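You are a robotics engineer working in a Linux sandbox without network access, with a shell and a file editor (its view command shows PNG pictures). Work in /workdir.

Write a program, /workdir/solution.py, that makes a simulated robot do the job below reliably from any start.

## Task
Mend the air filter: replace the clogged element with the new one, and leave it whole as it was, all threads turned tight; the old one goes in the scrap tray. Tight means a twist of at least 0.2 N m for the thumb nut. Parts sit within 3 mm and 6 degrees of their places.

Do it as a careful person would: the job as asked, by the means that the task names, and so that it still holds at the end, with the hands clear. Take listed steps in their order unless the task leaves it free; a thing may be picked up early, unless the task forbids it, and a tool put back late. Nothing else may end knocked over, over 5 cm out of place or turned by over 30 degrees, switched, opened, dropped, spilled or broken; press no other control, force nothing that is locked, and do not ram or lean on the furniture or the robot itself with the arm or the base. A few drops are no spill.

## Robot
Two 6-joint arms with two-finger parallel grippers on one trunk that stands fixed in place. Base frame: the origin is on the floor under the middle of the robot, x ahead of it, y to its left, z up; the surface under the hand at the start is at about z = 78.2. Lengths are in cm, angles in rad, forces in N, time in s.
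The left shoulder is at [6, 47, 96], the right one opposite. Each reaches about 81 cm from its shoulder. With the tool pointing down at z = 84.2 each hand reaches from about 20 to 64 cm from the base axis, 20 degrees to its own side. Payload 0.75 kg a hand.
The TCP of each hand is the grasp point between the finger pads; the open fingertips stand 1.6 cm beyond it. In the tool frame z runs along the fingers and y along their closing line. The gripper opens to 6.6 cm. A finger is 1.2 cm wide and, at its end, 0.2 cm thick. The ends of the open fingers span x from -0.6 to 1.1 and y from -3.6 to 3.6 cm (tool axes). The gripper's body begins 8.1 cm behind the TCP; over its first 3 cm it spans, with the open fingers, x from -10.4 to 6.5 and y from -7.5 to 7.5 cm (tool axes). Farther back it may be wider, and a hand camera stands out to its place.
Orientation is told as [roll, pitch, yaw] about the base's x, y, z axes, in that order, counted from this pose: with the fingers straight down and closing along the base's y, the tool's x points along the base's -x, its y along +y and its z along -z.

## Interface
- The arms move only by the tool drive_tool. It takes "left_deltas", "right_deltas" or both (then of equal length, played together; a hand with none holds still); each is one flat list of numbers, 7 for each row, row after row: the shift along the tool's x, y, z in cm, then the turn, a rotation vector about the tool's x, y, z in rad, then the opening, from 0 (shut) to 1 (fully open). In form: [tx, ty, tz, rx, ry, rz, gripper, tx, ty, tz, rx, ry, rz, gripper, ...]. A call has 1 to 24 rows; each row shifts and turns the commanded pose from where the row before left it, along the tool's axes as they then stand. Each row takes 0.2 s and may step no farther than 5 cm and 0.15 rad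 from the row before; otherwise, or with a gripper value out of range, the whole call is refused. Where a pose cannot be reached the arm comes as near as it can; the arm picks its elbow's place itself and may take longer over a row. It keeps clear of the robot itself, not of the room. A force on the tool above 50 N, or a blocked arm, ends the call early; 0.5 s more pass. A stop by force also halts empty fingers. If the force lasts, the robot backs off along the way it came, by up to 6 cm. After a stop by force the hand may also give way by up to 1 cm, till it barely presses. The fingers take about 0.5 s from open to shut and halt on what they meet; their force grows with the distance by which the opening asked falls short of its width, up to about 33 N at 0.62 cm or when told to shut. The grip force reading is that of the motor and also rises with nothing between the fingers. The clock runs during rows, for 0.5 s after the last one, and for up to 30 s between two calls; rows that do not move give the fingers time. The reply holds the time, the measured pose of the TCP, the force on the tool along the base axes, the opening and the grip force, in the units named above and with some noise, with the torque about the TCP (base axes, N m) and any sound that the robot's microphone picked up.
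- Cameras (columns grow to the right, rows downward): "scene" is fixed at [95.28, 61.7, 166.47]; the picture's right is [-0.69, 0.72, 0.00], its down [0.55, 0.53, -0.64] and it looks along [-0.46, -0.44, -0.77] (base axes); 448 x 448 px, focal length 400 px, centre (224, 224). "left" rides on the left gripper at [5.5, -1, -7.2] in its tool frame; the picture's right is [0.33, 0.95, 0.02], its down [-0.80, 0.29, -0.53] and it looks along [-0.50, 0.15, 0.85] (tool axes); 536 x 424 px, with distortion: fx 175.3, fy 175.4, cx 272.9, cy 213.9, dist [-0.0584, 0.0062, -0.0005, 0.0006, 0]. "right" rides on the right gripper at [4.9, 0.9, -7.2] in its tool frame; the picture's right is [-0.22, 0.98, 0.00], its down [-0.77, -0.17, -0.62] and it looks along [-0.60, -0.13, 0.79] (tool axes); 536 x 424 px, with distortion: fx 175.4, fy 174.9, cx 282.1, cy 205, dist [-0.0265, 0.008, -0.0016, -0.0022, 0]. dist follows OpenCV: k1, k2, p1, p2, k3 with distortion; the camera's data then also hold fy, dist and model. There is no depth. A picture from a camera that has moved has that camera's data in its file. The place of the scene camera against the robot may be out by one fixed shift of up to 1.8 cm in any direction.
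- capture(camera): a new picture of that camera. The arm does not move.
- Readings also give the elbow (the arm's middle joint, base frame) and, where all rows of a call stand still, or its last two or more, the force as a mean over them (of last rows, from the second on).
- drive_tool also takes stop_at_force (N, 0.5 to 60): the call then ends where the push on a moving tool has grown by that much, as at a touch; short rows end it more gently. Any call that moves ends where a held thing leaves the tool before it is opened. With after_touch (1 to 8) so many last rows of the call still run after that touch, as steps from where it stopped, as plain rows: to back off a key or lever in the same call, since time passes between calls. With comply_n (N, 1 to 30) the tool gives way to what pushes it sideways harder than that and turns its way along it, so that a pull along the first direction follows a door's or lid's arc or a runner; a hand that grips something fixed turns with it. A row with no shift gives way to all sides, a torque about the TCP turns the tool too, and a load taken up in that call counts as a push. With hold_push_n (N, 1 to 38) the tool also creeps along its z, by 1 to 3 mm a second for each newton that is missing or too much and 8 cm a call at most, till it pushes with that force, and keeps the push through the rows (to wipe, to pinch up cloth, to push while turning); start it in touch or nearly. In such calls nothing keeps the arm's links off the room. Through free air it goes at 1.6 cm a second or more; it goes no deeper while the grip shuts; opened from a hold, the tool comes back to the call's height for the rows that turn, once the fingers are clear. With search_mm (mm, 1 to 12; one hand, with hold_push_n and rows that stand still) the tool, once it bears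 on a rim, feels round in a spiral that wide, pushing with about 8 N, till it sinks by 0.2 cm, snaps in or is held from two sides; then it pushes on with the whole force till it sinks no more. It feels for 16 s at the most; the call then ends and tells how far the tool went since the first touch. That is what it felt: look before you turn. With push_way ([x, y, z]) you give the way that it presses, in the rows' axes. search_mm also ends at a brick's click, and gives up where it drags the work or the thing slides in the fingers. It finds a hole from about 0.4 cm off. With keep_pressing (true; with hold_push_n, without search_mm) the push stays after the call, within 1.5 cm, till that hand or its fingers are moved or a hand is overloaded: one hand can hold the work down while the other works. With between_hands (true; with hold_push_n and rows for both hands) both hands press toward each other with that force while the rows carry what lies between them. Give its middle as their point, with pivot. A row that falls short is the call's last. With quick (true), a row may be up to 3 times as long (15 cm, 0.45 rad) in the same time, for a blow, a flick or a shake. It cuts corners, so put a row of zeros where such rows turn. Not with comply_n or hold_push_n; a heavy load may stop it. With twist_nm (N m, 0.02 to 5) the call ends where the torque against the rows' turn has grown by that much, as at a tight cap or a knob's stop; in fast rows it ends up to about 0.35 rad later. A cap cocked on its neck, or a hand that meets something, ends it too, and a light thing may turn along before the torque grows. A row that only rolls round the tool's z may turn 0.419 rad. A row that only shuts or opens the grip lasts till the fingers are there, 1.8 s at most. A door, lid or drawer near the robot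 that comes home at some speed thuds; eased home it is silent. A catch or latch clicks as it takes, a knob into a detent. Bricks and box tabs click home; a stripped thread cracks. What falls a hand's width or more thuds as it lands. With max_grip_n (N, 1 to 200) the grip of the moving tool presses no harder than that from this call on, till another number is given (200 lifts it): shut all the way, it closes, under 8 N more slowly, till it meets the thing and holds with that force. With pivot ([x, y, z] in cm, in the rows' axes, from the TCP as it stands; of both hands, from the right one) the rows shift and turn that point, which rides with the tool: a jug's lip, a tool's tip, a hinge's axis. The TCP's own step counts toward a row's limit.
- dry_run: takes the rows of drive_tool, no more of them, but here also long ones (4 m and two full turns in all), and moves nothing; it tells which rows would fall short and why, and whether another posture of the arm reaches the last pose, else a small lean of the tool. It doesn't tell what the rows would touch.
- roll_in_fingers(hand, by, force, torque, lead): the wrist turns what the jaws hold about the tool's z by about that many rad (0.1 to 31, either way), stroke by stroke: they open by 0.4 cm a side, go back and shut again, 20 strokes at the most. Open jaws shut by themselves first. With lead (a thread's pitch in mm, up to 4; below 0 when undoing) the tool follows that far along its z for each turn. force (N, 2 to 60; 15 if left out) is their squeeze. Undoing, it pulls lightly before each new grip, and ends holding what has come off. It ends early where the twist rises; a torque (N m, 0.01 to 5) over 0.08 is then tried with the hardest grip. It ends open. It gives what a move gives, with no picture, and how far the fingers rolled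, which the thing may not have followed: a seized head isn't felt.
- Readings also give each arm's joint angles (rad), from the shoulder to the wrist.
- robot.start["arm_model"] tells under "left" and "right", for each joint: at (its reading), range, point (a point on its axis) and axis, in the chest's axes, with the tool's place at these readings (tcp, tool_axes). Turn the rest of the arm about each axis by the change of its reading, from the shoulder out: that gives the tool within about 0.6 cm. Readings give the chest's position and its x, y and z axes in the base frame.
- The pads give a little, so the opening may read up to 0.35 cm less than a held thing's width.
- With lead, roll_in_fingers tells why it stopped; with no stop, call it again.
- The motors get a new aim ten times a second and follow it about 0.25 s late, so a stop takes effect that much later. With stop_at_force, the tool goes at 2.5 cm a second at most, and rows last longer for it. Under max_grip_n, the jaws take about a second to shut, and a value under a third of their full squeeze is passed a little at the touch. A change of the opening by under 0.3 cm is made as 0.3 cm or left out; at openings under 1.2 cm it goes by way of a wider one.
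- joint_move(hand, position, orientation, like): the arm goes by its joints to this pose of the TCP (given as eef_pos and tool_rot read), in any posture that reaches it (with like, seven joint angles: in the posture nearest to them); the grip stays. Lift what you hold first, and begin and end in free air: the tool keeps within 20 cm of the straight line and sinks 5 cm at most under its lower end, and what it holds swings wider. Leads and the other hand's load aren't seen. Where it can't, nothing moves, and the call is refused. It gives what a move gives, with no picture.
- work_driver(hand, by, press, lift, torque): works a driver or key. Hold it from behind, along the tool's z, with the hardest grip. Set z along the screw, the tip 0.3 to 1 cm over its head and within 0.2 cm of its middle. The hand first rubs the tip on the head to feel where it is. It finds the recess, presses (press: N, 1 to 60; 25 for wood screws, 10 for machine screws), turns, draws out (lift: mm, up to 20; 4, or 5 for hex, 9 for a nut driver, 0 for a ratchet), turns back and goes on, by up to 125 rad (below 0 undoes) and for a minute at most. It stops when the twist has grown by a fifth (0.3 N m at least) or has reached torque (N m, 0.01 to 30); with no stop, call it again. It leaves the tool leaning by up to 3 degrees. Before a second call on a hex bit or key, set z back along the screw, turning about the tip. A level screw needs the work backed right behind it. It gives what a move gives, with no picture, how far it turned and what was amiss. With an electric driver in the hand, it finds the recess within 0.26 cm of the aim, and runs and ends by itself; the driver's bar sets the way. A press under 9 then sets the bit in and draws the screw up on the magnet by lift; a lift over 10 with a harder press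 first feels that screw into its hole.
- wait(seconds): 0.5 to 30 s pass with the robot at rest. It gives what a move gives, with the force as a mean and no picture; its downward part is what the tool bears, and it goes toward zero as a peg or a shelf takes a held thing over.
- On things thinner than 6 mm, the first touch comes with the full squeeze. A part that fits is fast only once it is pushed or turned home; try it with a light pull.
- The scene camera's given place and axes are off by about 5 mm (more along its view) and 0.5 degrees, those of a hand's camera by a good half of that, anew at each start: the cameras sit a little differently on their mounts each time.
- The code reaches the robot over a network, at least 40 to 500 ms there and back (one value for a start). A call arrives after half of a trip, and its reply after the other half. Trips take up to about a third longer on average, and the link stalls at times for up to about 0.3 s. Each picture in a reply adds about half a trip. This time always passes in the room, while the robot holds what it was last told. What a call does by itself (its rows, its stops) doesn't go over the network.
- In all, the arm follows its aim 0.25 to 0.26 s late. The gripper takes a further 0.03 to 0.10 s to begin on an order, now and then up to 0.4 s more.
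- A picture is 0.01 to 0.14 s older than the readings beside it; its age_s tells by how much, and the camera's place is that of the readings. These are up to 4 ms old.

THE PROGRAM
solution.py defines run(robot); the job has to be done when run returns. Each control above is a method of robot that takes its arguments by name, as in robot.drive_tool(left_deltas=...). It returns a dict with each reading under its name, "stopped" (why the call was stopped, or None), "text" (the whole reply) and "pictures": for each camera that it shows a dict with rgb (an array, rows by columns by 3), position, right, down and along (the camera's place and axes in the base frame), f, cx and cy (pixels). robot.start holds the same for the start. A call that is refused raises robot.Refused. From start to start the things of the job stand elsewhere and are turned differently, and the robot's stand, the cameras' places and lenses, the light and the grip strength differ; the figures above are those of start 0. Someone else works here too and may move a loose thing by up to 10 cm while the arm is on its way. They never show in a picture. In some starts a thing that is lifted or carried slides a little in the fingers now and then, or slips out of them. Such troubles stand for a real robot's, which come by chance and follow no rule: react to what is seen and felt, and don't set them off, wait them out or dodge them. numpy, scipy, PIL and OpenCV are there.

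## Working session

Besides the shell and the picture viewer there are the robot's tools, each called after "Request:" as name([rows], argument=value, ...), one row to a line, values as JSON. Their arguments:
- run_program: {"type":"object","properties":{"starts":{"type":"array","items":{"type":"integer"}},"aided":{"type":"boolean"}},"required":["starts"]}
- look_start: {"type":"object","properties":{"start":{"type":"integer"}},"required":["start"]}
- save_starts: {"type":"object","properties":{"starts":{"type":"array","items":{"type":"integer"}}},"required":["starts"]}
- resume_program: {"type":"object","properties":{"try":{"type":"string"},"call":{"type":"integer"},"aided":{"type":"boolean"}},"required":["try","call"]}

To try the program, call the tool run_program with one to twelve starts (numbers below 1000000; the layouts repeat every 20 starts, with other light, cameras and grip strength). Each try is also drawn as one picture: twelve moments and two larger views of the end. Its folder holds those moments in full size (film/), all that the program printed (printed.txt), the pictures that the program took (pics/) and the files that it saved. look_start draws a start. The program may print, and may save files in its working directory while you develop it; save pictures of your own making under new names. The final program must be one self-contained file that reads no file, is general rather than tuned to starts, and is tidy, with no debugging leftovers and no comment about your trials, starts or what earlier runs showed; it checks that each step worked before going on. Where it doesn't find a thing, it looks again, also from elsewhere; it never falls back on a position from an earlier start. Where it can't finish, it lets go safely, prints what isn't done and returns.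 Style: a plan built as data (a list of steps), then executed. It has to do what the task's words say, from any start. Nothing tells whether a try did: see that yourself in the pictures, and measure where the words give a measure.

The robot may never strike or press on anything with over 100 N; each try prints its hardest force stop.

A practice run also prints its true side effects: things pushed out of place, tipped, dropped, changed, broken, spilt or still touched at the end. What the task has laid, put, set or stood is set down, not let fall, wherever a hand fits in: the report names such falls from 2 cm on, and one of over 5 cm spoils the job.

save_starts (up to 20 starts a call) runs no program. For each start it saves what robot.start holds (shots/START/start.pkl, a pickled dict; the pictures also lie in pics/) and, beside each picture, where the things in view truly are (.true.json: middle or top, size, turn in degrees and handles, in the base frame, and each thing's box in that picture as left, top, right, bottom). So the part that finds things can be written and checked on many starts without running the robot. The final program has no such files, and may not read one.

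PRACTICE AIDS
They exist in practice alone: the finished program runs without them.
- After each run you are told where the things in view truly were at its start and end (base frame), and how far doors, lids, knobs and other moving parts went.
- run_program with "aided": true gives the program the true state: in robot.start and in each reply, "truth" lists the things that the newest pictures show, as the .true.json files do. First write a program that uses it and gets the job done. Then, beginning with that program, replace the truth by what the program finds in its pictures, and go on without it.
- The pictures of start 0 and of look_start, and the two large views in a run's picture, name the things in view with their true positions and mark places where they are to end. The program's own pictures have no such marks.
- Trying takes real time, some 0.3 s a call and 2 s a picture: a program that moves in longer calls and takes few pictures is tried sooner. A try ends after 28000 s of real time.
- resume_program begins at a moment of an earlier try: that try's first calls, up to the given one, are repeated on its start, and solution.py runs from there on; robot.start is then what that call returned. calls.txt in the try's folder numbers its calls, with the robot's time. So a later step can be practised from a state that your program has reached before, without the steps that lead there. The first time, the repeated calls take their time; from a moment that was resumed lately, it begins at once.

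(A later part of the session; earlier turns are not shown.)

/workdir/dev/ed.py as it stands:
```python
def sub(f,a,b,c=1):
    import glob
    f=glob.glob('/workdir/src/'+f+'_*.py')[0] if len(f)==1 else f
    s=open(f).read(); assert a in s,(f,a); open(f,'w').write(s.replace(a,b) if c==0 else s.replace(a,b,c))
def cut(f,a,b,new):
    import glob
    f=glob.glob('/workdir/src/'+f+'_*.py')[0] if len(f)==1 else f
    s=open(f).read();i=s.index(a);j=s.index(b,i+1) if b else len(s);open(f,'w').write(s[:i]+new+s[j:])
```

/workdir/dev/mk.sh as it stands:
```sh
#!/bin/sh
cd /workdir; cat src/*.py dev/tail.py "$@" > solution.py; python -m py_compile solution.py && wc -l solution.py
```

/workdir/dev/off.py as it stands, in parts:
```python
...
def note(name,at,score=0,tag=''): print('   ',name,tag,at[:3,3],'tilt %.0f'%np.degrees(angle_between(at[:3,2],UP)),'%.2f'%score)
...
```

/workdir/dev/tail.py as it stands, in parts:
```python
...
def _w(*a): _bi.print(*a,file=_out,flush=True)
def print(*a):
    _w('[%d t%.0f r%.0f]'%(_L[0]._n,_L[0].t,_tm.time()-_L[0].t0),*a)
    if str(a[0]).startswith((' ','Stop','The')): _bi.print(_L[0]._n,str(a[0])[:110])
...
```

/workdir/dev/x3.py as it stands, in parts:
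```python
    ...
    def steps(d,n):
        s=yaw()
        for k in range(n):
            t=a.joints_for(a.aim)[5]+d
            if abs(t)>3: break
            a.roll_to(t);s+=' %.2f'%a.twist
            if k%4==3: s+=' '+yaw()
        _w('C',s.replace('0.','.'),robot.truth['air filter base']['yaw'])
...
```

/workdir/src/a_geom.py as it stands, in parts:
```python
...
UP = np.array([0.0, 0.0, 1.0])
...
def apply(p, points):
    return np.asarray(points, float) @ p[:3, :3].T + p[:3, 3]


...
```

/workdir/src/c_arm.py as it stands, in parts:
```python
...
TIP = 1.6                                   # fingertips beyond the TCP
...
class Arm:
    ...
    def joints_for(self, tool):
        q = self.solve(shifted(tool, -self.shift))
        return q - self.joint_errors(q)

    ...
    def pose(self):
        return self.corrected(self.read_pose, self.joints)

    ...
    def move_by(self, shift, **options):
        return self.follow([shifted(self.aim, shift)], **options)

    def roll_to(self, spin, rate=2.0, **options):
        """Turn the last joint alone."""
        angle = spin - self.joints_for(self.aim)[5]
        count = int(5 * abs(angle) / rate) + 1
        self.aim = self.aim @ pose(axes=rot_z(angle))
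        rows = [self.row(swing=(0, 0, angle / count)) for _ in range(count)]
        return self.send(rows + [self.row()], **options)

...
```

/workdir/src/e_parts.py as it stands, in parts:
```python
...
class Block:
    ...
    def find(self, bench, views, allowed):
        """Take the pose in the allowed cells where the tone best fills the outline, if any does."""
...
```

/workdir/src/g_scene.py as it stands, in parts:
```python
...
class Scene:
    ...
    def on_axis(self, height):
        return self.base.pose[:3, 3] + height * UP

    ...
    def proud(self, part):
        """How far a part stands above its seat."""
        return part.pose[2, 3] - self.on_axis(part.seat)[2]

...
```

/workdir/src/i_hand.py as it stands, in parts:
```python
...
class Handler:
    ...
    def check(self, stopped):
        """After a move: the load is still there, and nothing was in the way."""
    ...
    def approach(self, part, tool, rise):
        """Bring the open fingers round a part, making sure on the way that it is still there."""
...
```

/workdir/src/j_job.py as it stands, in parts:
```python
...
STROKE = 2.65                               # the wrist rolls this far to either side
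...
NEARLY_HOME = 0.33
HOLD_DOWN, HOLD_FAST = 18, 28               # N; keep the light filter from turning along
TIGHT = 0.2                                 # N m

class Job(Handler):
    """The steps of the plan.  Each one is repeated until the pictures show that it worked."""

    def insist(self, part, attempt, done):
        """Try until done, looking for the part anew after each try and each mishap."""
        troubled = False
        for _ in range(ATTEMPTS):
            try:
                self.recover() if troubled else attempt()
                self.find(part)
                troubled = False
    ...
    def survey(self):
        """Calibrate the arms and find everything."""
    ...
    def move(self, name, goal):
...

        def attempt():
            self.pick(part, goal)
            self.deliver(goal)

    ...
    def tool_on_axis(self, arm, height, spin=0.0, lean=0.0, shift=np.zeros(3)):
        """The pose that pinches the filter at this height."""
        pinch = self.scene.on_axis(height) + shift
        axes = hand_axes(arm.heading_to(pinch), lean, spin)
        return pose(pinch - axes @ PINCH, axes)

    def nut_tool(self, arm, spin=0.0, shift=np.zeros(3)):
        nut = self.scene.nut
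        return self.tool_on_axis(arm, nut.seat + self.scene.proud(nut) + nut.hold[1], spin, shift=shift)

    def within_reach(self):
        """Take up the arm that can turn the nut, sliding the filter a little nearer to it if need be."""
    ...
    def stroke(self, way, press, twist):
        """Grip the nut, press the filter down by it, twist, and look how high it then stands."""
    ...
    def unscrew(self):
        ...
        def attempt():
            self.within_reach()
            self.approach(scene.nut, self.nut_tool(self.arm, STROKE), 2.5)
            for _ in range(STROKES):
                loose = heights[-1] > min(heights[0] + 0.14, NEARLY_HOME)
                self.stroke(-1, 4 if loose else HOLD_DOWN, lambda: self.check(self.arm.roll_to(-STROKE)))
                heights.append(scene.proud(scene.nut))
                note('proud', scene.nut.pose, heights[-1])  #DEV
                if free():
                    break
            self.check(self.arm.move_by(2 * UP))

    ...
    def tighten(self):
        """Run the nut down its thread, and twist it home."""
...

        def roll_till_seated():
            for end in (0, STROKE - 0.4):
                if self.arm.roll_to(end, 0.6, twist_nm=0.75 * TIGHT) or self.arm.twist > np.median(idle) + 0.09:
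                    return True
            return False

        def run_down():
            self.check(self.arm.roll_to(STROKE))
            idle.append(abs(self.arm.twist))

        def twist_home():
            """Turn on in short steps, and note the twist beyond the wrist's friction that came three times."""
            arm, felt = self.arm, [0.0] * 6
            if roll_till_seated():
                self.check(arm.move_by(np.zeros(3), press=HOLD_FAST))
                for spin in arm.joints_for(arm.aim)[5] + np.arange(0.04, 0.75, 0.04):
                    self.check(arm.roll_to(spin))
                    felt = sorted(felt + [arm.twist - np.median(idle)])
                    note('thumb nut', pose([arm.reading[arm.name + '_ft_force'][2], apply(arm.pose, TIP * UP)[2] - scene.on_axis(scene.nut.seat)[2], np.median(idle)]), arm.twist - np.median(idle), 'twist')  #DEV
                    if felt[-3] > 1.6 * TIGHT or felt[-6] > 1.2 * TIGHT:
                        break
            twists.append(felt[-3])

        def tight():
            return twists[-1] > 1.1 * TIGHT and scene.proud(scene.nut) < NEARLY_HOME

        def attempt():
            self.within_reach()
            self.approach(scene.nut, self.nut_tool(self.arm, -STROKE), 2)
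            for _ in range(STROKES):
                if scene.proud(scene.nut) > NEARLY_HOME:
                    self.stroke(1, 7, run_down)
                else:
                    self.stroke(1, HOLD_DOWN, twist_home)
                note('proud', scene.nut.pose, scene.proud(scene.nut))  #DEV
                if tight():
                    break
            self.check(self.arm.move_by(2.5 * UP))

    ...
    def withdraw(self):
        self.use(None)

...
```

```bash
cd /workdir && cat > dev/tx.py <<'E'
import sys,re,glob
for d in sorted(glob.glob('/workdir/runs/%s*'%sys.argv[1])):
    print('==',d.split('/')[-1]);tw=[]
    for l in open(d+'/notes.txt'):
        if 'nut twist' in l:
            v=l.split('[')[1].split(']')[0].split();tw.append((v,l.split('|')[0].split()[-1],l.split()[-1][:-2] if '|' in l else ''));continue
        if tw: print('  tw',' '.join('%s@%s'%t[1:] for t in tw),'| F',tw[0][0][0],tw[-1][0][0],'tip',tw[0][0][1],tw[-1][0][1],'idle',tw[0][0][2]);tw=[]
        if l.startswith('C ') or re.match(r'\[.*\]   ',l): print(' ',l.strip()[:200])
E
python dev/tx.py 024
```

```text
== 024_start46
  C start 0 -63.0 [46.5, 6.6, 84.5]
  C shift 0 -63.0 [46.5, 6.6, 84.5]
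  C break 21@1 13@5 8@9 7@13 7@17 8@21 8@25 7@29 7@33 9@38 10@41 7@45 idle 4 F 18.9
  C loose 132 -63.0 [46.5, 6.6, 84.5]
  tw 0.30@-70 0.35@-71 0.30@-72 0.35@-72 0.32@-72 0.07@-73 0.12@-73 0.19@-73 0.22@-75 0.22@-77 0.27@-79 | F 19. 20.2 tip 0.28 -0.07 idle 0.1
  C tight -16 -63.0 [46.5, 6.6, 84.5]
  C slide 34@0 24@0 26@0 50@0 54@-1 20@-1 25@-1 F 5.8
== 024_start47
  C start 105 -78.0 [47.9, 5.2, 83.4]
  C shift 105 -78.0 [45.9, 7.1, 83.4]
  C break 8@108 7@112 9@117 9@121 8@125 10@129 11@133 7@137 12@141 10@145 9@149 10@153 idle 8 F 20.5
  C loose -120 -78.0 [45.9, 7.1, 83.4]
  tw 0.21@-88 0.23@-89 0.19@-91 0.23@-92 0.29@-93 0.31@-95 0.34@-96 0.37@-98 0.40@-100 | F 19.4 20.1 tip -0.1 -0.09 idle 0.1
  C tight -20 -80.0 [46.0, 7.1, 83.4]
  C slide 34@-2 24@-2 40@-3 46@-8 43@-13 40@-18 40@-24 F 6.7
== 024_start48
  C start -84 -116.0 [47.1, 6.0, 84.1]
  C shift -84 -137.0 [44.7, 6.2, 84.1]
  C break 9@-78 6@-74 9@-70 11@-66 6@-62 9@-58 12@-54 6@-50 10@-46 9@-42 9@-38 6@-34 idle 10 F 19.8
  C loose 53 -137.0 [44.7, 6.2, 84.1]
  tw 0.43@-145 0.45@-147 0.52@-149 | F 18.1 18.6 tip 0.23 0.22 idle 0.1
  C tight -13 -137.0 [44.7, 6.2, 84.1]
  C slide 67@0 74@0 89@0 99@0 92@0 51@-1 65@-1 F 5.4
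== 024_start49
  C start -60 -117.0 [49.6, -11.7, 84.9]
  C shift -60 -117.0 [49.6, -11.7, 84.9]
  C break 7@-57 8@-53 13@-49 9@-45 10@-41 9@-37 7@-33 10@-29 10@-25 7@-21 9@-17 9@-13 idle 9 F 20.2
  C loose 73 -116.0 [49.6, -11.7, 84.9]
  tw 0.25@-128 0.30@-128 0.22@-130 0.22@-132 0.24@-134 0.31@-136 0.30@-138 0.34@-141 0.37@-143 | F 18.1 15.8 tip -0.01 -0.08 idle 0.1
  C tight -27 -116.0 [49.6, -11.7, 84.9]
  C slide 22@0 36@0 48@0 45@0 10@0 6@0 75@-1 F 11.0
== 024_start50
  C start -156 -148.0 [36.5, 8.0, 83.7]
  C shift -156 -148.0 [36.5, 8.0, 83.7]
  C break 12@-155 9@-152 7@-147 7@-144 12@-140 13@-135 10@-132 14@-128 12@-123 9@-120 7@-116 8@-112 idle 13 F 18.4
  C loose -25 -148.0 [36.5, 8.0, 83.7]
  tw 0.21@-149 0.17@-151 0.13@-152 0.07@-151 0.13@-153 0.12@-155 0.15@-157 0.21@-160 0.22@-162 0.26@-164 0.31@-166 0.36@-168 0.33@-169 0.38@-171 | F 19.3 22.8 tip 0.12 0.1 idle 0.1
  C tight -23 -148.0 [36.5, 8.1, 83.7]
  C slide 44@0 45@0 39@0 48@0 51@0 59@0 55@0 F 10.2
== 024_start51
  C start 0 -72.0 [42.1, -6.1, 83.3]
  C shift 0 -72.0 [42.1, -6.1, 83.3]
  C break 13@5 5@9 9@13 6@17 9@21 6@25 7@29 5@33 6@37 10@41 6@45 7@49 idle 4 F 18.7
  C loose 136 -72.0 [42.1, -6.1, 83.3]
  tw 0.28@-79 0.35@-81 0.38@-83 0.48@-85 | F 21.6 18.2 tip -0.03 -0.03 idle 0.1
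  C tight -14 -72.0 [42.1, -6.1, 83.3]
  C slide 72@0 68@0 88@0 98@0 92@0 93@0 67@0 F 7.7
== 024_start53
  C start 56 -112.0 [44.3, 3.3, 84.7]
  C shift 56 -112.0 [42.9, 5.2, 84.7]
  C break 12@57 10@61 6@65 8@69 9@73 12@77 11@81 7@85 5@89 9@93 13@97 5@101 idle 11 F 17.0
  C loose -173 -112.0 [42.8, 5.3, 84.7]
  tw -0.02@-112 0.07@-112 0.16@-112 0.10@-113 0.16@-115 0.15@-117 0.28@-119 0.29@-121 0.25@-123 0.24@-125 0.27@-127 0.25@-129 | F 17.5 17.1 tip 0.13 -0.07 idle 0.1
  C tight -7 -123.0 [42.6, 5.6, 84.7]
  C slide 26@-3 22@-7 32@-11 29@-17 20@-22 31@-27 29@-33 F 9.6
== 024_start55
  C start 0 -113.0 [40.7, 8.1, 83.5]
  C shift 0 -113.0 [40.7, 8.1, 83.5]
  C break 18@0 19@4 29@5 23@7 18@9 12@13 8@17 8@21 6@25 4@29 9@33 9@37 idle 11 F 16.8
  C loose 123 -112.0 [40.6, 8.3, 83.5]
  tw 0.32@-115 0.32@-117 0.42@-119 0.38@-120 | F 20.9 19.2 tip 0.08 0.1 idle 0.1
  C tight -5 -116.0 [40.5, 8.3, 83.5]
  C slide 39@-2 37@-7 39@-12 40@-17 34@-23 32@-28 34@-33 F 8.5
```

```bash
cd /workdir/dev && python - <<'E'
from ed import *
sub('j',"return self.tool_on_axis(arm, nut.seat + self.scene.proud(nut) + nut.hold[1], spin, shift=shift)",
 "return self.tool_on_axis(arm, nut.seat + self.scene.proud(nut) + nut.hold[1] + 0.2, spin, shift=shift)")
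sub('j','''    def nut_tool(self, arm, spin=0.0, shift=np.zeros(3)):
''','''    def nut_tool(self, arm, spin=0.0, shift=np.zeros(3)):
        """The pose that turns the nut, high enough for the fingertips not to rub on the bowl."""
''')
sub('j','''        def attempt():
            self.within_reach()
            self.approach(scene.nut, self.nut_tool(self.arm, STROKE), 2.5)''','''        def undo():
            arm = self.arm
            if arm.press > FOLLOW:
                self.check(arm.roll_to(STROKE - 0.8) or arm.move_by(np.zeros(3), press=FOLLOW))
            self.check(arm.roll_to(-STROKE))

        def attempt():
            self.within_reach()
            self.approach(scene.nut, self.nut_tool(self.arm, STROKE), 2.5)''')
sub('j',"self.stroke(-1, 4 if loose else HOLD_DOWN, lambda: self.check(self.arm.roll_to(-STROKE)))","self.stroke(-1, FOLLOW if loose else hold_down(len(heights)), undo)")
sub('j',"self.check(arm.move_by(np.zeros(3), press=HOLD_FAST))","self.check(arm.move_by(np.zeros(3), press=hold_down(2 + np.count_nonzero(twists))))")
sub('j',"self.stroke(1, HOLD_DOWN, twist_home)","self.stroke(1, hold_down(0), twist_home)")
sub('j',"self.stroke(1, 7, run_down)","self.stroke(1, FOLLOW + 3, run_down)")
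sub('j',"HOLD_DOWN, HOLD_FAST = 18, 28               # N; keep the light filter from turning along","FOLLOW = 4                                  # N; the push on a nut that runs freely")
sub('j','''

class Job(Handler):''','''

def hold_down(level):
    """The push on the nut, in N, that keeps the filter from turning along."""
    return min(18 + 7 * level, 46)


class Job(Handler):''')
E
cat > x5.py <<'E'
def _run(robot):
    j=Job(robot);j.survey();sc=j.scene;j.find(sc.nut);T=robot.truth
    rel=lambda:(T['thumb nut']['yaw']-T['air filter base']['yaw']+180)%360-180
    def st(k): _w('C',k,'%d'%rel(),T['air filter base']['yaw'],T['air filter base']['centre'],'bowl',T['filter bowl']['yaw'])
    st('start');j.within_reach();a=j.arm;st('shift')
    j.approach(sc.nut,j.nut_tool(a,STROKE),2.5)
    def slow():
        tip=lambda:'%.2f F%.0f'%(apply(a.pose, TIP * UP)[2] - sc.on_axis(sc.nut.seat)[2],a.reading[a.name+'_ft_force'][2])
        t=tip();a.roll_to(STROKE-.8);_w('C break',t,tip());a.move_by(np.zeros(3), press=FOLLOW);a.roll_to(0.3)
    j.stroke(-1,hold_down(1),slow);a.move_by(2*UP);st('loose')
    j.tighten();st('tight');j.withdraw()
E
cd ..; dev/mk.sh dev/x5.py
```

```text
1909 solution.py
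```

Request:
run_program(starts=[53,55,46,47,49,54], aided=true)

```text
start 53: the program ran to its end; ended at 253 s after 179 calls; force stops 0; side effects: none; picture: runs/025_start53/film.png
truly, at the start (base frame, cm): air filter base middle [44.3, 3.3, 84.7], turned -112.0 degrees; new element middle [47.6, 24.3, 82.1], turned -74.0 degrees; element retainer middle [44.3, 3.3, 88.2], turned -112.0 degrees; filter bowl middle [44.3, 3.3, 86.0], turned -112.0 degrees; thumb nut middle [44.3, 3.3, 90.5], turned -56.0 degrees; clogged element middle [44.3, 3.3, 85.0], turned -112.0 degrees; scrap top [40.6, -27.2, 79.1], turned -94.0 degrees; spares board middle [47.4, 22.1, 79.2], turned -79.0 degrees; scrap tray middle [40.6, -27.2, 80.2], turned -94.0 degrees; air filter leaflet middle [49.9, 53.2, 92.2], turned -93.0 degrees; mixing cup middle [64.8, 37.6, 80.8], turned -139.0 degrees; used cotton swab middle [68.0, 17.2, 78.9], turned -89.0 degrees; air hose middle [69.3, 7.5, 79.6]
truly, at the end (base frame, cm): air filter base middle [42.4, 5.6, 84.7], turned -116.0 degrees; new element middle [47.6, 24.3, 82.1], turned -74.0 degrees; element retainer middle [42.4, 5.6, 88.2], turned -116.0 degrees; filter bowl middle [42.4, 5.6, 86.0], turned -122.0 degrees; thumb nut middle [42.4, 5.6, 90.2], turned -123.0 degrees; clogged element middle [42.4, 5.6, 85.0], turned -115.0 degrees; scrap top [40.6, -27.2, 79.1], turned -94.0 degrees; scrap tray middle [40.6, -27.2, 80.2], turned -94.0 degrees; air filter leaflet middle [49.9, 53.2, 92.2], turned -93.0 degrees; spares board middle [47.4, 22.1, 79.2], turned -79.0 degrees
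truly, parts that move: airbrush needle stop turns from 0 (shut) to 360 (open) degrees: 0 at the start, 0 to 0 on the way, 0 at the end

start 55: the program ran to its end; ended at 198 s after 132 calls; force stops 0; side effects: none; picture: runs/025_start55/film.png
truly, at the start (base frame, cm): air filter base middle [40.7, 8.1, 83.5], turned -113.0 degrees; new element middle [52.8, 21.3, 80.8], turned -116.0 degrees; element retainer middle [40.7, 8.1, 87.1], turned -113.0 degrees; filter bowl middle [40.7, 8.1, 84.8], turned -113.0 degrees; thumb nut middle [40.7, 8.1, 89.1], turned -113.0 degrees; clogged element middle [40.7, 8.1, 83.8], turned -113.0 degrees; scrap top [41.0, -15.6, 77.9], turned -114.0 degrees; scrap tray middle [41.0, -15.6, 78.9], turned -114.0 degrees; spares board middle [49.9, 23.3, 77.9], turned -125.0 degrees; air filter leaflet middle [54.3, 53.8, 90.7], turned -90.0 degrees; used cotton swab middle [69.1, 16.3, 77.7], turned -88.0 degrees; mixing cup middle [71.2, 39.9, 79.4], turned -114.0 degrees; air hose middle [68.6, 7.4, 78.3]; airbrush needle stop middle [63.9, -32.7, 78.0], turned to 0.0 degrees (shut 0.0, open 360.0)
truly, at the end (base frame, cm): air filter base middle [40.6, 8.1, 83.5], turned -115.0 degrees; new element middle [52.8, 21.3, 80.8], turned -116.0 degrees; element retainer middle [40.7, 8.2, 87.1], turned -115.0 degrees; filter bowl middle [40.7, 8.1, 84.8], turned -115.0 degrees; thumb nut middle [40.6, 8.1, 89.1], turned -130.0 degrees; clogged element middle [40.7, 8.2, 83.8], turned -115.0 degrees; scrap top [41.0, -15.6, 77.9], turned -114.0 degrees; air filter leaflet middle [54.3, 53.8, 90.7], turned -90.0 degrees; scrap tray middle [41.0, -15.6, 78.9], turned -114.0 degrees; spares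 board middle [49.9, 23.3, 77.9], turned -125.0 degrees
truly, parts that move: airbrush needle stop turns from 0 (shut) to 360 (open) degrees: 0 at the start, 0 to 0 on the way, 0 at the end

start 46: the program ran to its end; ended at 179 s after 128 calls; force stops 0; side effects: none; picture: runs/025_start46/film.png
truly, at the start (base frame, cm): air filter base middle [46.5, 6.6, 84.5], turned -63.0 degrees; new element middle [48.4, 24.0, 81.8], turned -82.0 degrees; element retainer middle [46.5, 6.6, 88.1], turned -63.0 degrees; filter bowl middle [46.5, 6.6, 85.8], turned -63.0 degrees; thumb nut middle [46.5, 6.6, 90.2], turned -63.0 degrees; clogged element middle [46.5, 6.6, 84.8], turned -63.0 degrees; scrap top [49.2, -16.4, 78.7], turned -77.0 degrees; scrap tray middle [49.2, -16.4, 79.7], turned -77.0 degrees; spares board middle [48.4, 22.9, 78.8], turned -86.0 degrees; air filter leaflet middle [41.3, 58.1, 92.4], turned -79.0 degrees; used cotton swab middle [67.9, 28.1, 78.5], turned -77.0 degrees
truly, at the end (base frame, cm): air filter base middle [46.5, 6.6, 84.5], turned -64.0 degrees; new element middle [48.4, 24.0, 81.8], turned -82.0 degrees; element retainer middle [46.5, 6.6, 88.1], turned -64.0 degrees; filter bowl middle [46.5, 6.6, 85.8], turned -160.0 degrees; thumb nut middle [46.5, 6.6, 90.2], turned -88.0 degrees; clogged element middle [46.5, 6.6, 84.8], turned -64.0 degrees; scrap top [49.2, -16.4, 78.7], turned -77.0 degrees; air filter leaflet middle [41.3, 58.1, 92.4], turned -79.0 degrees; spares board middle [48.4, 22.9, 78.8], turned -86.0 degrees; scrap tray middle [49.2, -16.4, 79.7], turned -77.0 degrees
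truly, parts that move: airbrush needle stop turns from 0 (shut) to 360 (open) degrees: 0 at the start, 0 to 0 on the way, 0 at the end; airbrush air button slides from 0 (shut) to 2 (open) mm: -0 at the start, -0 to -0 on the way, -0 at the end

start 47: the program ran to its end; ended at 228 s after 172 calls; force stops 0; side effects: none; picture: runs/025_start47/film.png
truly, at the start (base frame, cm): air filter base middle [47.9, 5.2, 83.4], turned -78.0 degrees; new element middle [58.1, 25.4, 80.6], turned -155.0 degrees; element retainer middle [47.9, 5.2, 87.1], turned -78.0 degrees; filter bowl middle [47.9, 5.2, 84.8], turned -78.0 degrees; thumb nut middle [47.9, 5.2, 89.4], turned 27.0 degrees; clogged element middle [47.9, 5.2, 83.7], turned -78.0 degrees; scrap top [48.3, -22.5, 77.5], turned -100.0 degrees; scrap tray middle [48.3, -22.5, 78.6], turned -100.0 degrees; spares board middle [59.9, 27.2, 77.6], turned -103.0 degrees
truly, at the end (base frame, cm): air filter base middle [46.0, 7.1, 83.4], turned -80.0 degrees; new element middle [58.1, 25.4, 80.6], turned -155.0 degrees; element retainer middle [45.9, 7.1, 87.1], turned -80.0 degrees; filter bowl middle [45.9, 7.1, 84.8], turned -79.0 degrees; thumb nut middle [46.0, 7.1, 89.2], turned -101.0 degrees; clogged element middle [45.9, 7.1, 83.7], turned -80.0 degrees; scrap top [48.3, -22.5, 77.5], turned -100.0 degrees; scrap tray middle [48.3, -22.5, 78.6], turned -100.0 degrees
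truly, parts that move: airbrush needle stop turns from 0 (shut) to 360 (open) degrees: 0 at the start, 0 to 0 on the way, 0 at the end

start 49: the program ran to its end; ended at 221 s after 144 calls; force stops 0; side effects: none; picture: runs/025_start49/film.png
truly, at the start (base frame, cm): air filter base middle [49.6, -11.7, 84.9], turned -117.0 degrees; new element middle [43.9, 13.2, 82.1], turned -108.0 degrees; element retainer middle [49.6, -11.7, 88.4], turned -117.0 degrees; filter bowl middle [49.6, -11.7, 86.2], turned -117.0 degrees; thumb nut middle [49.6, -11.7, 90.6], turned -177.0 degrees; clogged element middle [49.6, -11.7, 85.1], turned -117.0 degrees; scrap top [46.0, -32.7, 79.1], turned -89.0 degrees; spares board middle [43.3, 15.3, 79.2], turned -115.0 degrees; scrap tray middle [46.0, -32.7, 80.2], turned -89.0 degrees; airbrush needle stop middle [63.2, -36.9, 79.3], turned to 0.0 degrees (shut 0.0, open 360.0)
truly, at the end (base frame, cm): air filter base middle [49.6, -11.7, 84.9], turned -117.0 degrees; new element middle [43.9, 13.2, 82.1], turned -108.0 degrees; element retainer middle [49.6, -11.7, 88.4], turned -117.0 degrees; filter bowl middle [49.6, -11.7, 86.2], turned -119.0 degrees; thumb nut middle [49.6, -11.7, 90.5], turned -135.0 degrees; clogged element middle [49.6, -11.7, 85.1], turned -117.0 degrees; scrap top [46.0, -32.7, 79.1], turned -89.0 degrees; air filter leaflet middle [44.0, 46.7, 92.7], turned -85.0 degrees; scrap tray middle [46.0, -32.7, 80.2], turned -89.0 degrees; spares board middle [43.3, 15.3, 79.2], turned -115.0 degrees
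truly, parts that move: airbrush needle stop turns from 0 (shut) to 360 (open) degrees: 0 at the start, 0 to 0 on the way, 0 at the end; airbrush air button slides from 0 (shut) to 2 (open) mm: -0 at the start, -0 to -0 on the way, -0 at the end

start 54: the program ran to its end; ended at 218 s after 155 calls; force stops 0; side effects: none; picture: runs/025_start54/film.png
truly, at the start (base frame, cm): air filter base middle [37.3, 7.9, 83.8], turned -67.0 degrees; new element middle [39.6, 28.9, 81.3], turned 161.0 degrees; element retainer middle [37.3, 7.9, 87.3], turned -67.0 degrees; filter bowl middle [37.3, 7.9, 85.1], turned -67.0 degrees; thumb nut middle [37.3, 7.9, 89.5], turned -73.0 degrees; clogged element middle [37.3, 7.9, 84.1], turned -67.0 degrees; scrap top [46.0, -18.6, 78.3], turned -71.0 degrees; scrap tray middle [46.0, -18.6, 79.4], turned -71.0 degrees; spares board middle [39.3, 32.0, 78.3], turned -89.0 degrees; airbrush needle stop middle [62.2, -23.3, 78.4], turned to 0.0 degrees (shut 0.0, open 360.0); used cotton swab middle [63.9, 25.9, 78.0], turned -84.0 degrees; air hose middle [65.6, 16.3, 78.7]; airbrush middle [61.8, -29.9, 78.7], turned -81.0 degrees; mixing cup middle [62.0, 47.2, 79.9], turned -92.0 degrees
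truly, at the end (base frame, cm): air filter base middle [37.3, 7.9, 83.8], turned -67.0 degrees; new element middle [39.6, 28.9, 81.3], turned 161.0 degrees; element retainer middle [37.3, 7.9, 87.3], turned -67.0 degrees; filter bowl middle [37.3, 7.9, 85.1], turned -67.0 degrees; thumb nut middle [37.3, 7.9, 89.3], turned -86.0 degrees; clogged element middle [37.3, 7.9, 84.1], turned -67.0 degrees; scrap top [46.0, -18.6, 78.3], turned -71.0 degrees; spares board middle [39.3, 32.0, 78.3], turned -89.0 degrees; air filter leaflet middle [45.5, 61.9, 90.2], turned -92.0 degrees; scrap tray middle [46.0, -18.6, 79.4], turned -71.0 degrees
truly, parts that move: airbrush needle stop turns from 0 (shut) to 360 (open) degrees: 0 at the start, 0 to 0 on the way, 0 at the end; airbrush paint lever turns from 0 (shut) to 22 (open) degrees: -0 at the start, -0 to -0 on the way, -0 at the end; airbrush air button slides from 0 (shut) to 2 (open) mm: -0 at the start, -0 to -0 on the way, -0 at the end
```

```bash
cd /workdir && python dev/tx.py 025
```

```text
== 025_start46
  C start 0 -63.0 [46.5, 6.6, 84.5] bowl -63.0
  C shift 0 -63.0 [46.5, 6.6, 84.5] bowl -63.0
  C break 0.23 F23 -0.07 F22
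  C loose 131 -63.0 [46.5, 6.5, 84.5] bowl -159.0
  tw 0.14@-70 0.18@-70 0.13@-70 0.22@-70 0.21@-72 0.23@-74 0.24@-76 0.25@-78 0.31@-80 0.35@-82 0.38@-84 0.41@-87 | F 20. 22.9 tip 0.37 -0.11 idle 0.1
  C tight -24 -64.0 [46.5, 6.6, 84.5] bowl -160.0
== 025_start47
  C start 105 -78.0 [47.9, 5.2, 83.4] bowl -78.0
  C shift 105 -79.0 [45.8, 7.2, 83.4] bowl -79.0
  C break 0.53 F27 0.55 F21
  C loose -120 -79.0 [45.8, 7.1, 83.4] bowl -79.0
  tw 0.10@-82 0.17@-82 0.21@-83 0.15@-84 0.14@-87 0.17@-89 0.25@-91 0.24@-93 0.27@-95 0.31@-97 0.27@-100 0.42@-100 | F 21.9 19.9 tip 0.08 -0.05 idle 0.1
  C tight -21 -80.0 [46.0, 7.1, 83.4] bowl -79.0
== 025_start49
  C start -60 -117.0 [49.6, -11.7, 84.9] bowl -117.0
  C shift -60 -117.0 [49.6, -11.7, 84.9] bowl -117.0
  C break 0.92 F21 0.89 F27
  C loose 75 -117.0 [49.6, -11.7, 84.9] bowl -117.0
  tw 0.29@-126 0.30@-129 0.33@-130 0.38@-133 0.52@-134 | F 18.4 23.4 tip -0.08 -0.08 idle 0.1
  C tight -18 -117.0 [49.6, -11.7, 84.9] bowl -119.0
== 025_start53
  C start 56 -112.0 [44.3, 3.3, 84.7] bowl -112.0
  C shift 56 -107.0 [42.7, 5.2, 84.7] bowl -113.0
  C break 0.43 F21 0.45 F20
  C loose -173 -107.0 [42.7, 5.3, 84.7] bowl -113.0
  tw 0.14@-110 0.24@-111 0.25@-113 0.32@-114 0.29@-116 0.29@-118 0.30@-120 0.29@-122 | F 19.6 23.9 tip 0.27 0.16 idle 0.1
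  C tight -7 -116.0 [42.4, 5.6, 84.7] bowl -122.0
== 025_start54
  C start -6 -67.0 [37.3, 7.9, 83.8] bowl -67.0
  C shift -6 -67.0 [37.3, 7.9, 83.8] bowl -67.0
  C break 0.47 F22 0.42 F22
  C loose 134 -67.0 [37.3, 7.9, 83.8] bowl -67.0
  tw 0.22@-73 0.26@-73 0.27@-73 0.31@-74 0.14@-75 0.20@-77 0.25@-79 0.25@-81 0.23@-84 0.36@-86 | F 20.7 23. tip 0.33 0.02 idle 0.1
  C tight -19 -67.0 [37.3, 7.9, 83.8] bowl -67.0
== 025_start55
  C start 0 -113.0 [40.7, 8.1, 83.5] bowl -113.0
  C shift 0 -113.0 [40.7, 8.1, 83.5] bowl -113.0
  C break 0.52 F23 0.09 F22
  C loose 123 -113.0 [40.7, 8.1, 83.5] bowl -113.0
  tw 0.07@-114 0.11@-115 0.18@-116 0.22@-118 0.24@-120 0.23@-122 0.32@-124 0.31@-126 0.33@-128 0.28@-128 0.10@-128 0.16@-128 0.29@-129 0.27@-129 | F 22.3 21.2 tip 0.19 0.02 idle 0.1
  C tight -15 -115.0 [40.6, 8.1, 83.5] bowl -115.0
```

```bash
cd /workdir/dev && python - <<'E'
from ed import *
cut('j','        def roll_till_seated():','        def run_down():','''        def seats_by(spin):
            return self.arm.roll_to(spin, 0.6, twist_nm=0.75 * TIGHT) or self.arm.twist > np.median(idle) + 0.09

''')
cut('j','        def twist_home():','        def tight():','''        def twist_home():
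            """Seat the nut; if it resists a fresh grip at once, turn on in short steps.

            The twist that counts is the one beyond the wrist's friction that came three times.
            """
            arm, felt = self.arm, [0.0] * 7
            if seats_by(0.6 - STROKE):
                self.check(arm.move_by(np.zeros(3), press=hold_down(1 + len(twists))))
                for spin in arm.joints_for(arm.aim)[5] + np.arange(0.04, 0.7, 0.04):
                    self.check(arm.roll_to(spin))
                    felt = sorted(felt + [arm.twist - np.median(idle)])
                    note('thumb nut', pose([arm.reading[arm.name + '_ft_force'][2], apply(arm.pose, TIP * UP)[2] - scene.on_axis(scene.nut.seat)[2], np.median(idle)]), arm.twist - np.median(idle), 'twist')  #DEV
                    if felt[-3] > 2 * TIGHT or felt[-7] > 1.2 * TIGHT:
                        break
                twists.append(felt[-3])
            elif not seats_by(0):
                seats_by(STROKE)

''')
E
cd ..; dev/mk.sh dev/x5.py
```

```text
1911 solution.py
```

Request:
run_program(starts=[53,33,46,47,56,57], aided=true)

```text
start 53: the program ran to its end; ended at 260 s after 185 calls; force stops 0; side effects: none; picture: runs/026_start53/film.png
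truly, at the start (base frame, cm): air filter base middle [44.3, 3.3, 84.7], turned -112.0 degrees; new element middle [47.6, 24.3, 82.1], turned -74.0 degrees; element retainer middle [44.3, 3.3, 88.2], turned -112.0 degrees; filter bowl middle [44.3, 3.3, 86.0], turned -112.0 degrees; thumb nut middle [44.3, 3.3, 90.5], turned -56.0 degrees; clogged element middle [44.3, 3.3, 85.0], turned -112.0 degrees; scrap top [40.6, -27.2, 79.1], turned -94.0 degrees; spares board middle [47.4, 22.1, 79.2], turned -79.0 degrees; scrap tray middle [40.6, -27.2, 80.2], turned -94.0 degrees; air filter leaflet middle [49.9, 53.2, 92.2], turned -93.0 degrees; mixing cup middle [64.8, 37.6, 80.8], turned -139.0 degrees; used cotton swab middle [68.0, 17.2, 78.9], turned -89.0 degrees; air hose middle [69.3, 7.5, 79.6]
truly, at the end (base frame, cm): air filter base middle [42.4, 5.8, 84.7], turned -136.0 degrees; new element middle [47.6, 24.3, 82.1], turned -74.0 degrees; element retainer middle [42.4, 5.8, 88.2], turned -135.0 degrees; filter bowl middle [42.4, 5.8, 86.0], turned -132.0 degrees; thumb nut middle [42.4, 5.8, 90.2], turned -143.0 degrees; clogged element middle [42.4, 5.7, 85.0], turned -135.0 degrees; scrap top [40.6, -27.2, 79.1], turned -94.0 degrees; scrap tray middle [40.6, -27.2, 80.2], turned -94.0 degrees; air filter leaflet middle [49.9, 53.2, 92.2], turned -93.0 degrees; spares board middle [47.4, 22.1, 79.2], turned -79.0 degrees
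truly, parts that move: airbrush needle stop turns from 0 (shut) to 360 (open) degrees: 0 at the start, 0 to 0 on the way, 0 at the end

start 33: the program ran to its end; ended at 250 s after 183 calls; force stops 0; side effects: none; picture: runs/026_start33/film.png
truly, at the start (base frame, cm): air filter base middle [44.3, 3.3, 84.7], turned -112.0 degrees; new element middle [47.6, 24.3, 82.1], turned -74.0 degrees; element retainer middle [44.3, 3.3, 88.2], turned -112.0 degrees; filter bowl middle [44.3, 3.3, 86.0], turned -112.0 degrees; thumb nut middle [44.3, 3.3, 90.5], turned -56.0 degrees; clogged element middle [44.3, 3.3, 85.0], turned -112.0 degrees; scrap top [40.6, -27.2, 79.1], turned -94.0 degrees; spares board middle [47.4, 22.1, 79.2], turned -79.0 degrees; scrap tray middle [40.6, -27.2, 80.2], turned -94.0 degrees; air filter leaflet middle [49.9, 53.2, 92.2], turned -93.0 degrees; mixing cup middle [64.8, 37.6, 80.8], turned -139.0 degrees; used cotton swab middle [68.0, 17.2, 78.9], turned -89.0 degrees; air hose middle [69.3, 7.5, 79.6]
truly, at the end (base frame, cm): air filter base middle [43.2, 4.8, 84.7], turned -111.0 degrees; new element middle [47.6, 24.3, 82.1], turned -74.0 degrees; element retainer middle [43.2, 4.8, 88.2], turned -113.0 degrees; filter bowl middle [43.3, 4.8, 86.0], turned -115.0 degrees; thumb nut middle [43.2, 4.8, 90.2], turned -129.0 degrees; clogged element middle [43.3, 4.8, 85.0], turned -111.0 degrees; scrap top [40.6, -27.2, 79.1], turned -94.0 degrees; scrap tray middle [40.6, -27.2, 80.2], turned -94.0 degrees; air filter leaflet middle [49.9, 53.2, 92.2], turned -93.0 degrees; spares board middle [47.4, 22.1, 79.2], turned -79.0 degrees
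truly, parts that move: airbrush needle stop turns from 0 (shut) to 360 (open) degrees: 0 at the start, 0 to 0 on the way, 0 at the end

start 46: the program ran to its end; ended at 195 s after 140 calls; force stops 0; side effects: none; picture: runs/026_start46/film.png
truly, at the start (base frame, cm): air filter base middle [46.5, 6.6, 84.5], turned -63.0 degrees; new element middle [48.4, 24.0, 81.8], turned -82.0 degrees; element retainer middle [46.5, 6.6, 88.1], turned -63.0 degrees; filter bowl middle [46.5, 6.6, 85.8], turned -63.0 degrees; thumb nut middle [46.5, 6.6, 90.2], turned -63.0 degrees; clogged element middle [46.5, 6.6, 84.8], turned -63.0 degrees; scrap top [49.2, -16.4, 78.7], turned -77.0 degrees; scrap tray middle [49.2, -16.4, 79.7], turned -77.0 degrees; spares board middle [48.4, 22.9, 78.8], turned -86.0 degrees; air filter leaflet middle [41.3, 58.1, 92.4], turned -79.0 degrees; used cotton swab middle [67.9, 28.1, 78.5], turned -77.0 degrees
truly, at the end (base frame, cm): air filter base middle [46.3, 6.8, 84.5], turned -66.0 degrees; new element middle [48.4, 24.0, 81.8], turned -82.0 degrees; element retainer middle [46.3, 6.8, 88.1], turned -66.0 degrees; filter bowl middle [46.3, 6.8, 85.8], turned -66.0 degrees; thumb nut middle [46.3, 6.8, 90.2], turned -92.0 degrees; clogged element middle [46.3, 6.8, 84.8], turned -66.0 degrees; scrap top [49.2, -16.4, 78.7], turned -77.0 degrees; air filter leaflet middle [41.3, 58.1, 92.4], turned -79.0 degrees; spares board middle [48.4, 22.9, 78.8], turned -86.0 degrees; scrap tray middle [49.2, -16.4, 79.7], turned -77.0 degrees
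truly, parts that move: airbrush needle stop turns from 0 (shut) to 360 (open) degrees: 0 at the start, 0 to 0 on the way, 0 at the end; airbrush air button slides from 0 (shut) to 2 (open) mm: -0 at the start, -0 to -0 on the way, -0 at the end

start 47: the program ran to its end; ended at 254 s after 202 calls; force stops 0; side effects: none; picture: runs/026_start47/film.png
truly, at the start (base frame, cm): air filter base middle [47.9, 5.2, 83.4], turned -78.0 degrees; new element middle [58.1, 25.4, 80.6], turned -155.0 degrees; element retainer middle [47.9, 5.2, 87.1], turned -78.0 degrees; filter bowl middle [47.9, 5.2, 84.8], turned -78.0 degrees; thumb nut middle [47.9, 5.2, 89.4], turned 27.0 degrees; clogged element middle [47.9, 5.2, 83.7], turned -78.0 degrees; scrap top [48.3, -22.5, 77.5], turned -100.0 degrees; scrap tray middle [48.3, -22.5, 78.6], turned -100.0 degrees; spares board middle [59.9, 27.2, 77.6], turned -103.0 degrees
truly, at the end (base frame, cm): air filter base middle [45.8, 7.4, 83.4], turned -86.0 degrees; new element middle [59.6, 28.0, 80.6], turned -156.0 degrees; element retainer middle [45.9, 7.4, 87.1], turned -86.0 degrees; filter bowl middle [45.8, 7.5, 84.8], turned -85.0 degrees; thumb nut middle [45.8, 7.4, 89.2], turned -112.0 degrees; clogged element middle [45.9, 7.4, 83.7], turned -86.0 degrees; scrap top [48.3, -22.5, 77.5], turned -100.0 degrees; scrap tray middle [48.3, -22.5, 78.6], turned -100.0 degrees
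truly, parts that move: airbrush needle stop turns from 0 (shut) to 360 (open) degrees: 0 at the start, 0 to 0 on the way, 0 at the end

start 56: the program ran to its end; ended at 188 s after 127 calls; force stops 0; side effects: none; picture: runs/026_start56/film.png
truly, at the start (base frame, cm): air filter base middle [40.5, 8.6, 85.1], turned -120.0 degrees; new element middle [41.3, 25.9, 82.4], turned -136.0 degrees; element retainer middle [40.5, 8.6, 88.8], turned -120.0 degrees; filter bowl middle [40.5, 8.6, 86.5], turned -120.0 degrees; thumb nut middle [40.5, 8.6, 91.0], turned 53.0 degrees; clogged element middle [40.5, 8.6, 85.4], turned -120.0 degrees; scrap top [30.6, -12.0, 79.2], turned -90.0 degrees; spares board middle [36.8, 24.7, 79.3], turned -122.0 degrees; scrap tray middle [30.6, -12.0, 80.2], turned -90.0 degrees; used cotton swab middle [58.8, 25.8, 79.0], turned -86.0 degrees; mixing cup middle [55.8, 46.5, 80.9], turned -49.0 degrees; air hose middle [63.4, 16.2, 79.7]; air filter leaflet middle [37.6, 60.5, 92.5], turned -92.0 degrees; airbrush needle stop middle [54.9, -23.3, 79.4], turned to 0.0 degrees (shut 0.0, open 360.0); sponge middle [73.6, 15.4, 80.5]; used paper wad middle [73.2, 38.5, 80.2]
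truly, at the end (base frame, cm): air filter base middle [40.5, 8.6, 85.1], turned -120.0 degrees; new element middle [41.3, 25.9, 82.4], turned -136.0 degrees; element retainer middle [40.5, 8.6, 88.8], turned -120.0 degrees; filter bowl middle [40.5, 8.6, 86.5], turned -120.0 degrees; thumb nut middle [40.5, 8.6, 90.9], turned -136.0 degrees; clogged element middle [40.5, 8.6, 85.4], turned -120.0 degrees; scrap top [30.6, -12.0, 79.2], turned -90.0 degrees; air filter leaflet middle [37.6, 60.5, 92.5], turned -92.0 degrees; spares board middle [36.8, 24.7, 79.3], turned -122.0 degrees; scrap tray middle [30.6, -12.0, 80.2], turned -90.0 degrees; mixing cup middle [55.8, 46.5, 80.9], turned -49.0 degrees; airbrush middle [54.3, -29.8, 79.7], turned -84.0 degrees; airbrush needle stop middle [54.9, -23.3, 79.4], turned to 0.0 degrees (shut 0.0, open 360.0)
truly, parts that move: airbrush needle stop turns from 0 (shut) to 360 (open) degrees: 0 at the start, 0 to 0 on the way, 0 at the end; airbrush air button slides from 0 (shut) to 2 (open) mm: -0 at the start, -0 to -0 on the way, -0 at the end; airbrush paint lever turns from 0 (shut) to 22 (open) degrees: -0 at the start, -0 to -0 on the way, -0 at the end

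start 57: the program ran to its end; ended at 232 s after 172 calls; force stops 0; side effects: none; picture: runs/026_start57/film.png
truly, at the start (base frame, cm): air filter base middle [44.6, -3.4, 84.8], turned -48.0 degrees; new element middle [42.2, 20.2, 81.5], turned -15.0 degrees; element retainer middle [44.6, -3.4, 88.5], turned -48.0 degrees; filter bowl middle [44.6, -3.4, 86.2], turned -48.0 degrees; thumb nut middle [44.6, -3.4, 90.7], turned -68.0 degrees; clogged element middle [44.6, -3.4, 85.1], turned -48.0 degrees; scrap top [35.5, -28.3, 78.9], turned -93.0 degrees; spares board middle [47.7, 13.4, 79.0], turned -101.0 degrees; scrap tray middle [35.5, -28.3, 80.0], turned -93.0 degrees; air filter leaflet middle [42.9, 46.7, 91.1], turned -91.0 degrees; used cotton swab middle [66.0, 10.4, 78.7], turned -88.0 degrees
truly, at the end (base frame, cm): air filter base middle [43.0, -5.3, 84.8], turned -47.0 degrees; new element middle [42.2, 20.2, 81.5], turned -15.0 degrees; element retainer middle [43.1, -5.3, 88.5], turned -47.0 degrees; filter bowl middle [43.0, -5.3, 86.2], turned -155.0 degrees; thumb nut middle [43.0, -5.3, 90.6], turned -66.0 degrees; clogged element middle [43.1, -5.2, 85.1], turned -47.0 degrees; scrap top [35.5, -28.3, 78.9], turned -93.0 degrees; air filter leaflet middle [42.9, 46.7, 91.1], turned -91.0 degrees; scrap tray middle [35.5, -28.3, 80.0], turned -93.0 degrees
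truly, parts that move: airbrush needle stop turns from 0 (shut) to 360 (open) degrees: 0 at the start, 0 to 0 on the way, 0 at the end
```

```bash
cd /workdir && python dev/tx.py 026
```

```text
== 026_start33
  C start 56 -112.0 [44.3, 3.3, 84.7] bowl -112.0
  C shift 56 -110.0 [43.4, 4.8, 84.7] bowl -114.0
  C break 0.71 F21 0.72 F21
  C loose -172 -110.0 [43.4, 4.8, 84.7] bowl -114.0
  tw 0.24@-119 0.27@-119 0.34@-119 0.29@-119 0.21@-119 0.20@-120 0.19@-123 0.26@-125 0.28@-127 0.27@-128 0.29@-128 | F 20.5 19.6 tip 0.13 -0.16 idle 0.1
  C tight -18 -111.0 [43.2, 4.8, 84.7] bowl -115.0
== 026_start46
  C start 0 -63.0 [46.5, 6.6, 84.5] bowl -63.0
  C shift 0 -63.0 [46.5, 6.6, 84.5] bowl -63.0
  C break 0.59 F23 0.41 F20
  C loose 132 -63.0 [46.4, 6.6, 84.5] bowl -63.0
  tw 0.26@-84 0.25@-85 0.27@-85 0.09@-85 0.13@-85 0.12@-85 0.23@-85 0.42@-86 0.43@-88 0.49@-90 | F 18.4 19.7 tip 0.43 -0.07 idle 0.1
  C tight -26 -66.0 [46.3, 6.8, 84.5] bowl -66.0
== 026_start47
  C start 105 -78.0 [47.9, 5.2, 83.4] bowl -78.0
  C shift 105 -79.0 [45.8, 7.4, 83.4] bowl -78.0
  C break 0.44 F22 0.45 F22
  C loose -120 -79.0 [45.8, 7.4, 83.4] bowl -78.0
  tw 0.22@-87 0.13@-89 0.22@-91 0.24@-93 0.25@-96 0.24@-98 0.28@-100 0.31@-102 0.31@-104 0.32@-106 0.37@-109 0.42@-111 | F 26.7 24.7 tip -0.01 -0.06 idle 0.1
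  C tight -26 -86.0 [45.8, 7.4, 83.4] bowl -85.0
== 026_start53
  C start 56 -112.0 [44.3, 3.3, 84.7] bowl -112.0
  C shift 56 -117.0 [42.8, 5.3, 84.7] bowl -113.0
  C break 0.76 F23 0.60 F23
  C loose -175 -117.0 [42.8, 5.3, 84.7] bowl -113.0
  tw 0.15@-127 0.22@-128 0.25@-130 0.27@-132 0.29@-134 0.32@-136 0.27@-138 0.31@-140 0.27@-142 | F 19.8 23.1 tip 0.23 0.04 idle 0.1
  C tight -7 -136.0 [42.4, 5.8, 84.7] bowl -132.0
== 026_start56
  C start 173 -120.0 [40.5, 8.6, 85.1] bowl -120.0
  C shift 173 -120.0 [40.5, 8.6, 85.1] bowl -120.0
  C break 0.74 F22 0.75 F28
  C loose -54 -120.0 [40.5, 8.6, 85.1] bowl -120.0
  tw 0.32@-127 0.35@-129 0.51@-131 0.57@-134 0.59@-136 | F 22.3 23. tip 0.4 0.39 idle 0.1
  C tight -16 -120.0 [40.5, 8.6, 85.1] bowl -120.0
== 026_start57
  C start -20 -48.0 [44.6, -3.4, 84.8] bowl -48.0
  C shift -20 -48.0 [43.1, -5.2, 84.8] bowl -48.0
  C break 0.48 F23 0.06 F18
  C loose 124 -48.0 [43.1, -5.2, 84.8] bowl -156.0
  tw 0.07@-55 0.30@-55 0.32@-55 0.26@-57 0.26@-59 0.25@-62 0.30@-63 0.36@-66 | F 22.5 18. tip 0.16 -0.07 idle 0.1
  C tight -19 -47.0 [43.0, -5.3, 84.8] bowl -155.0
```

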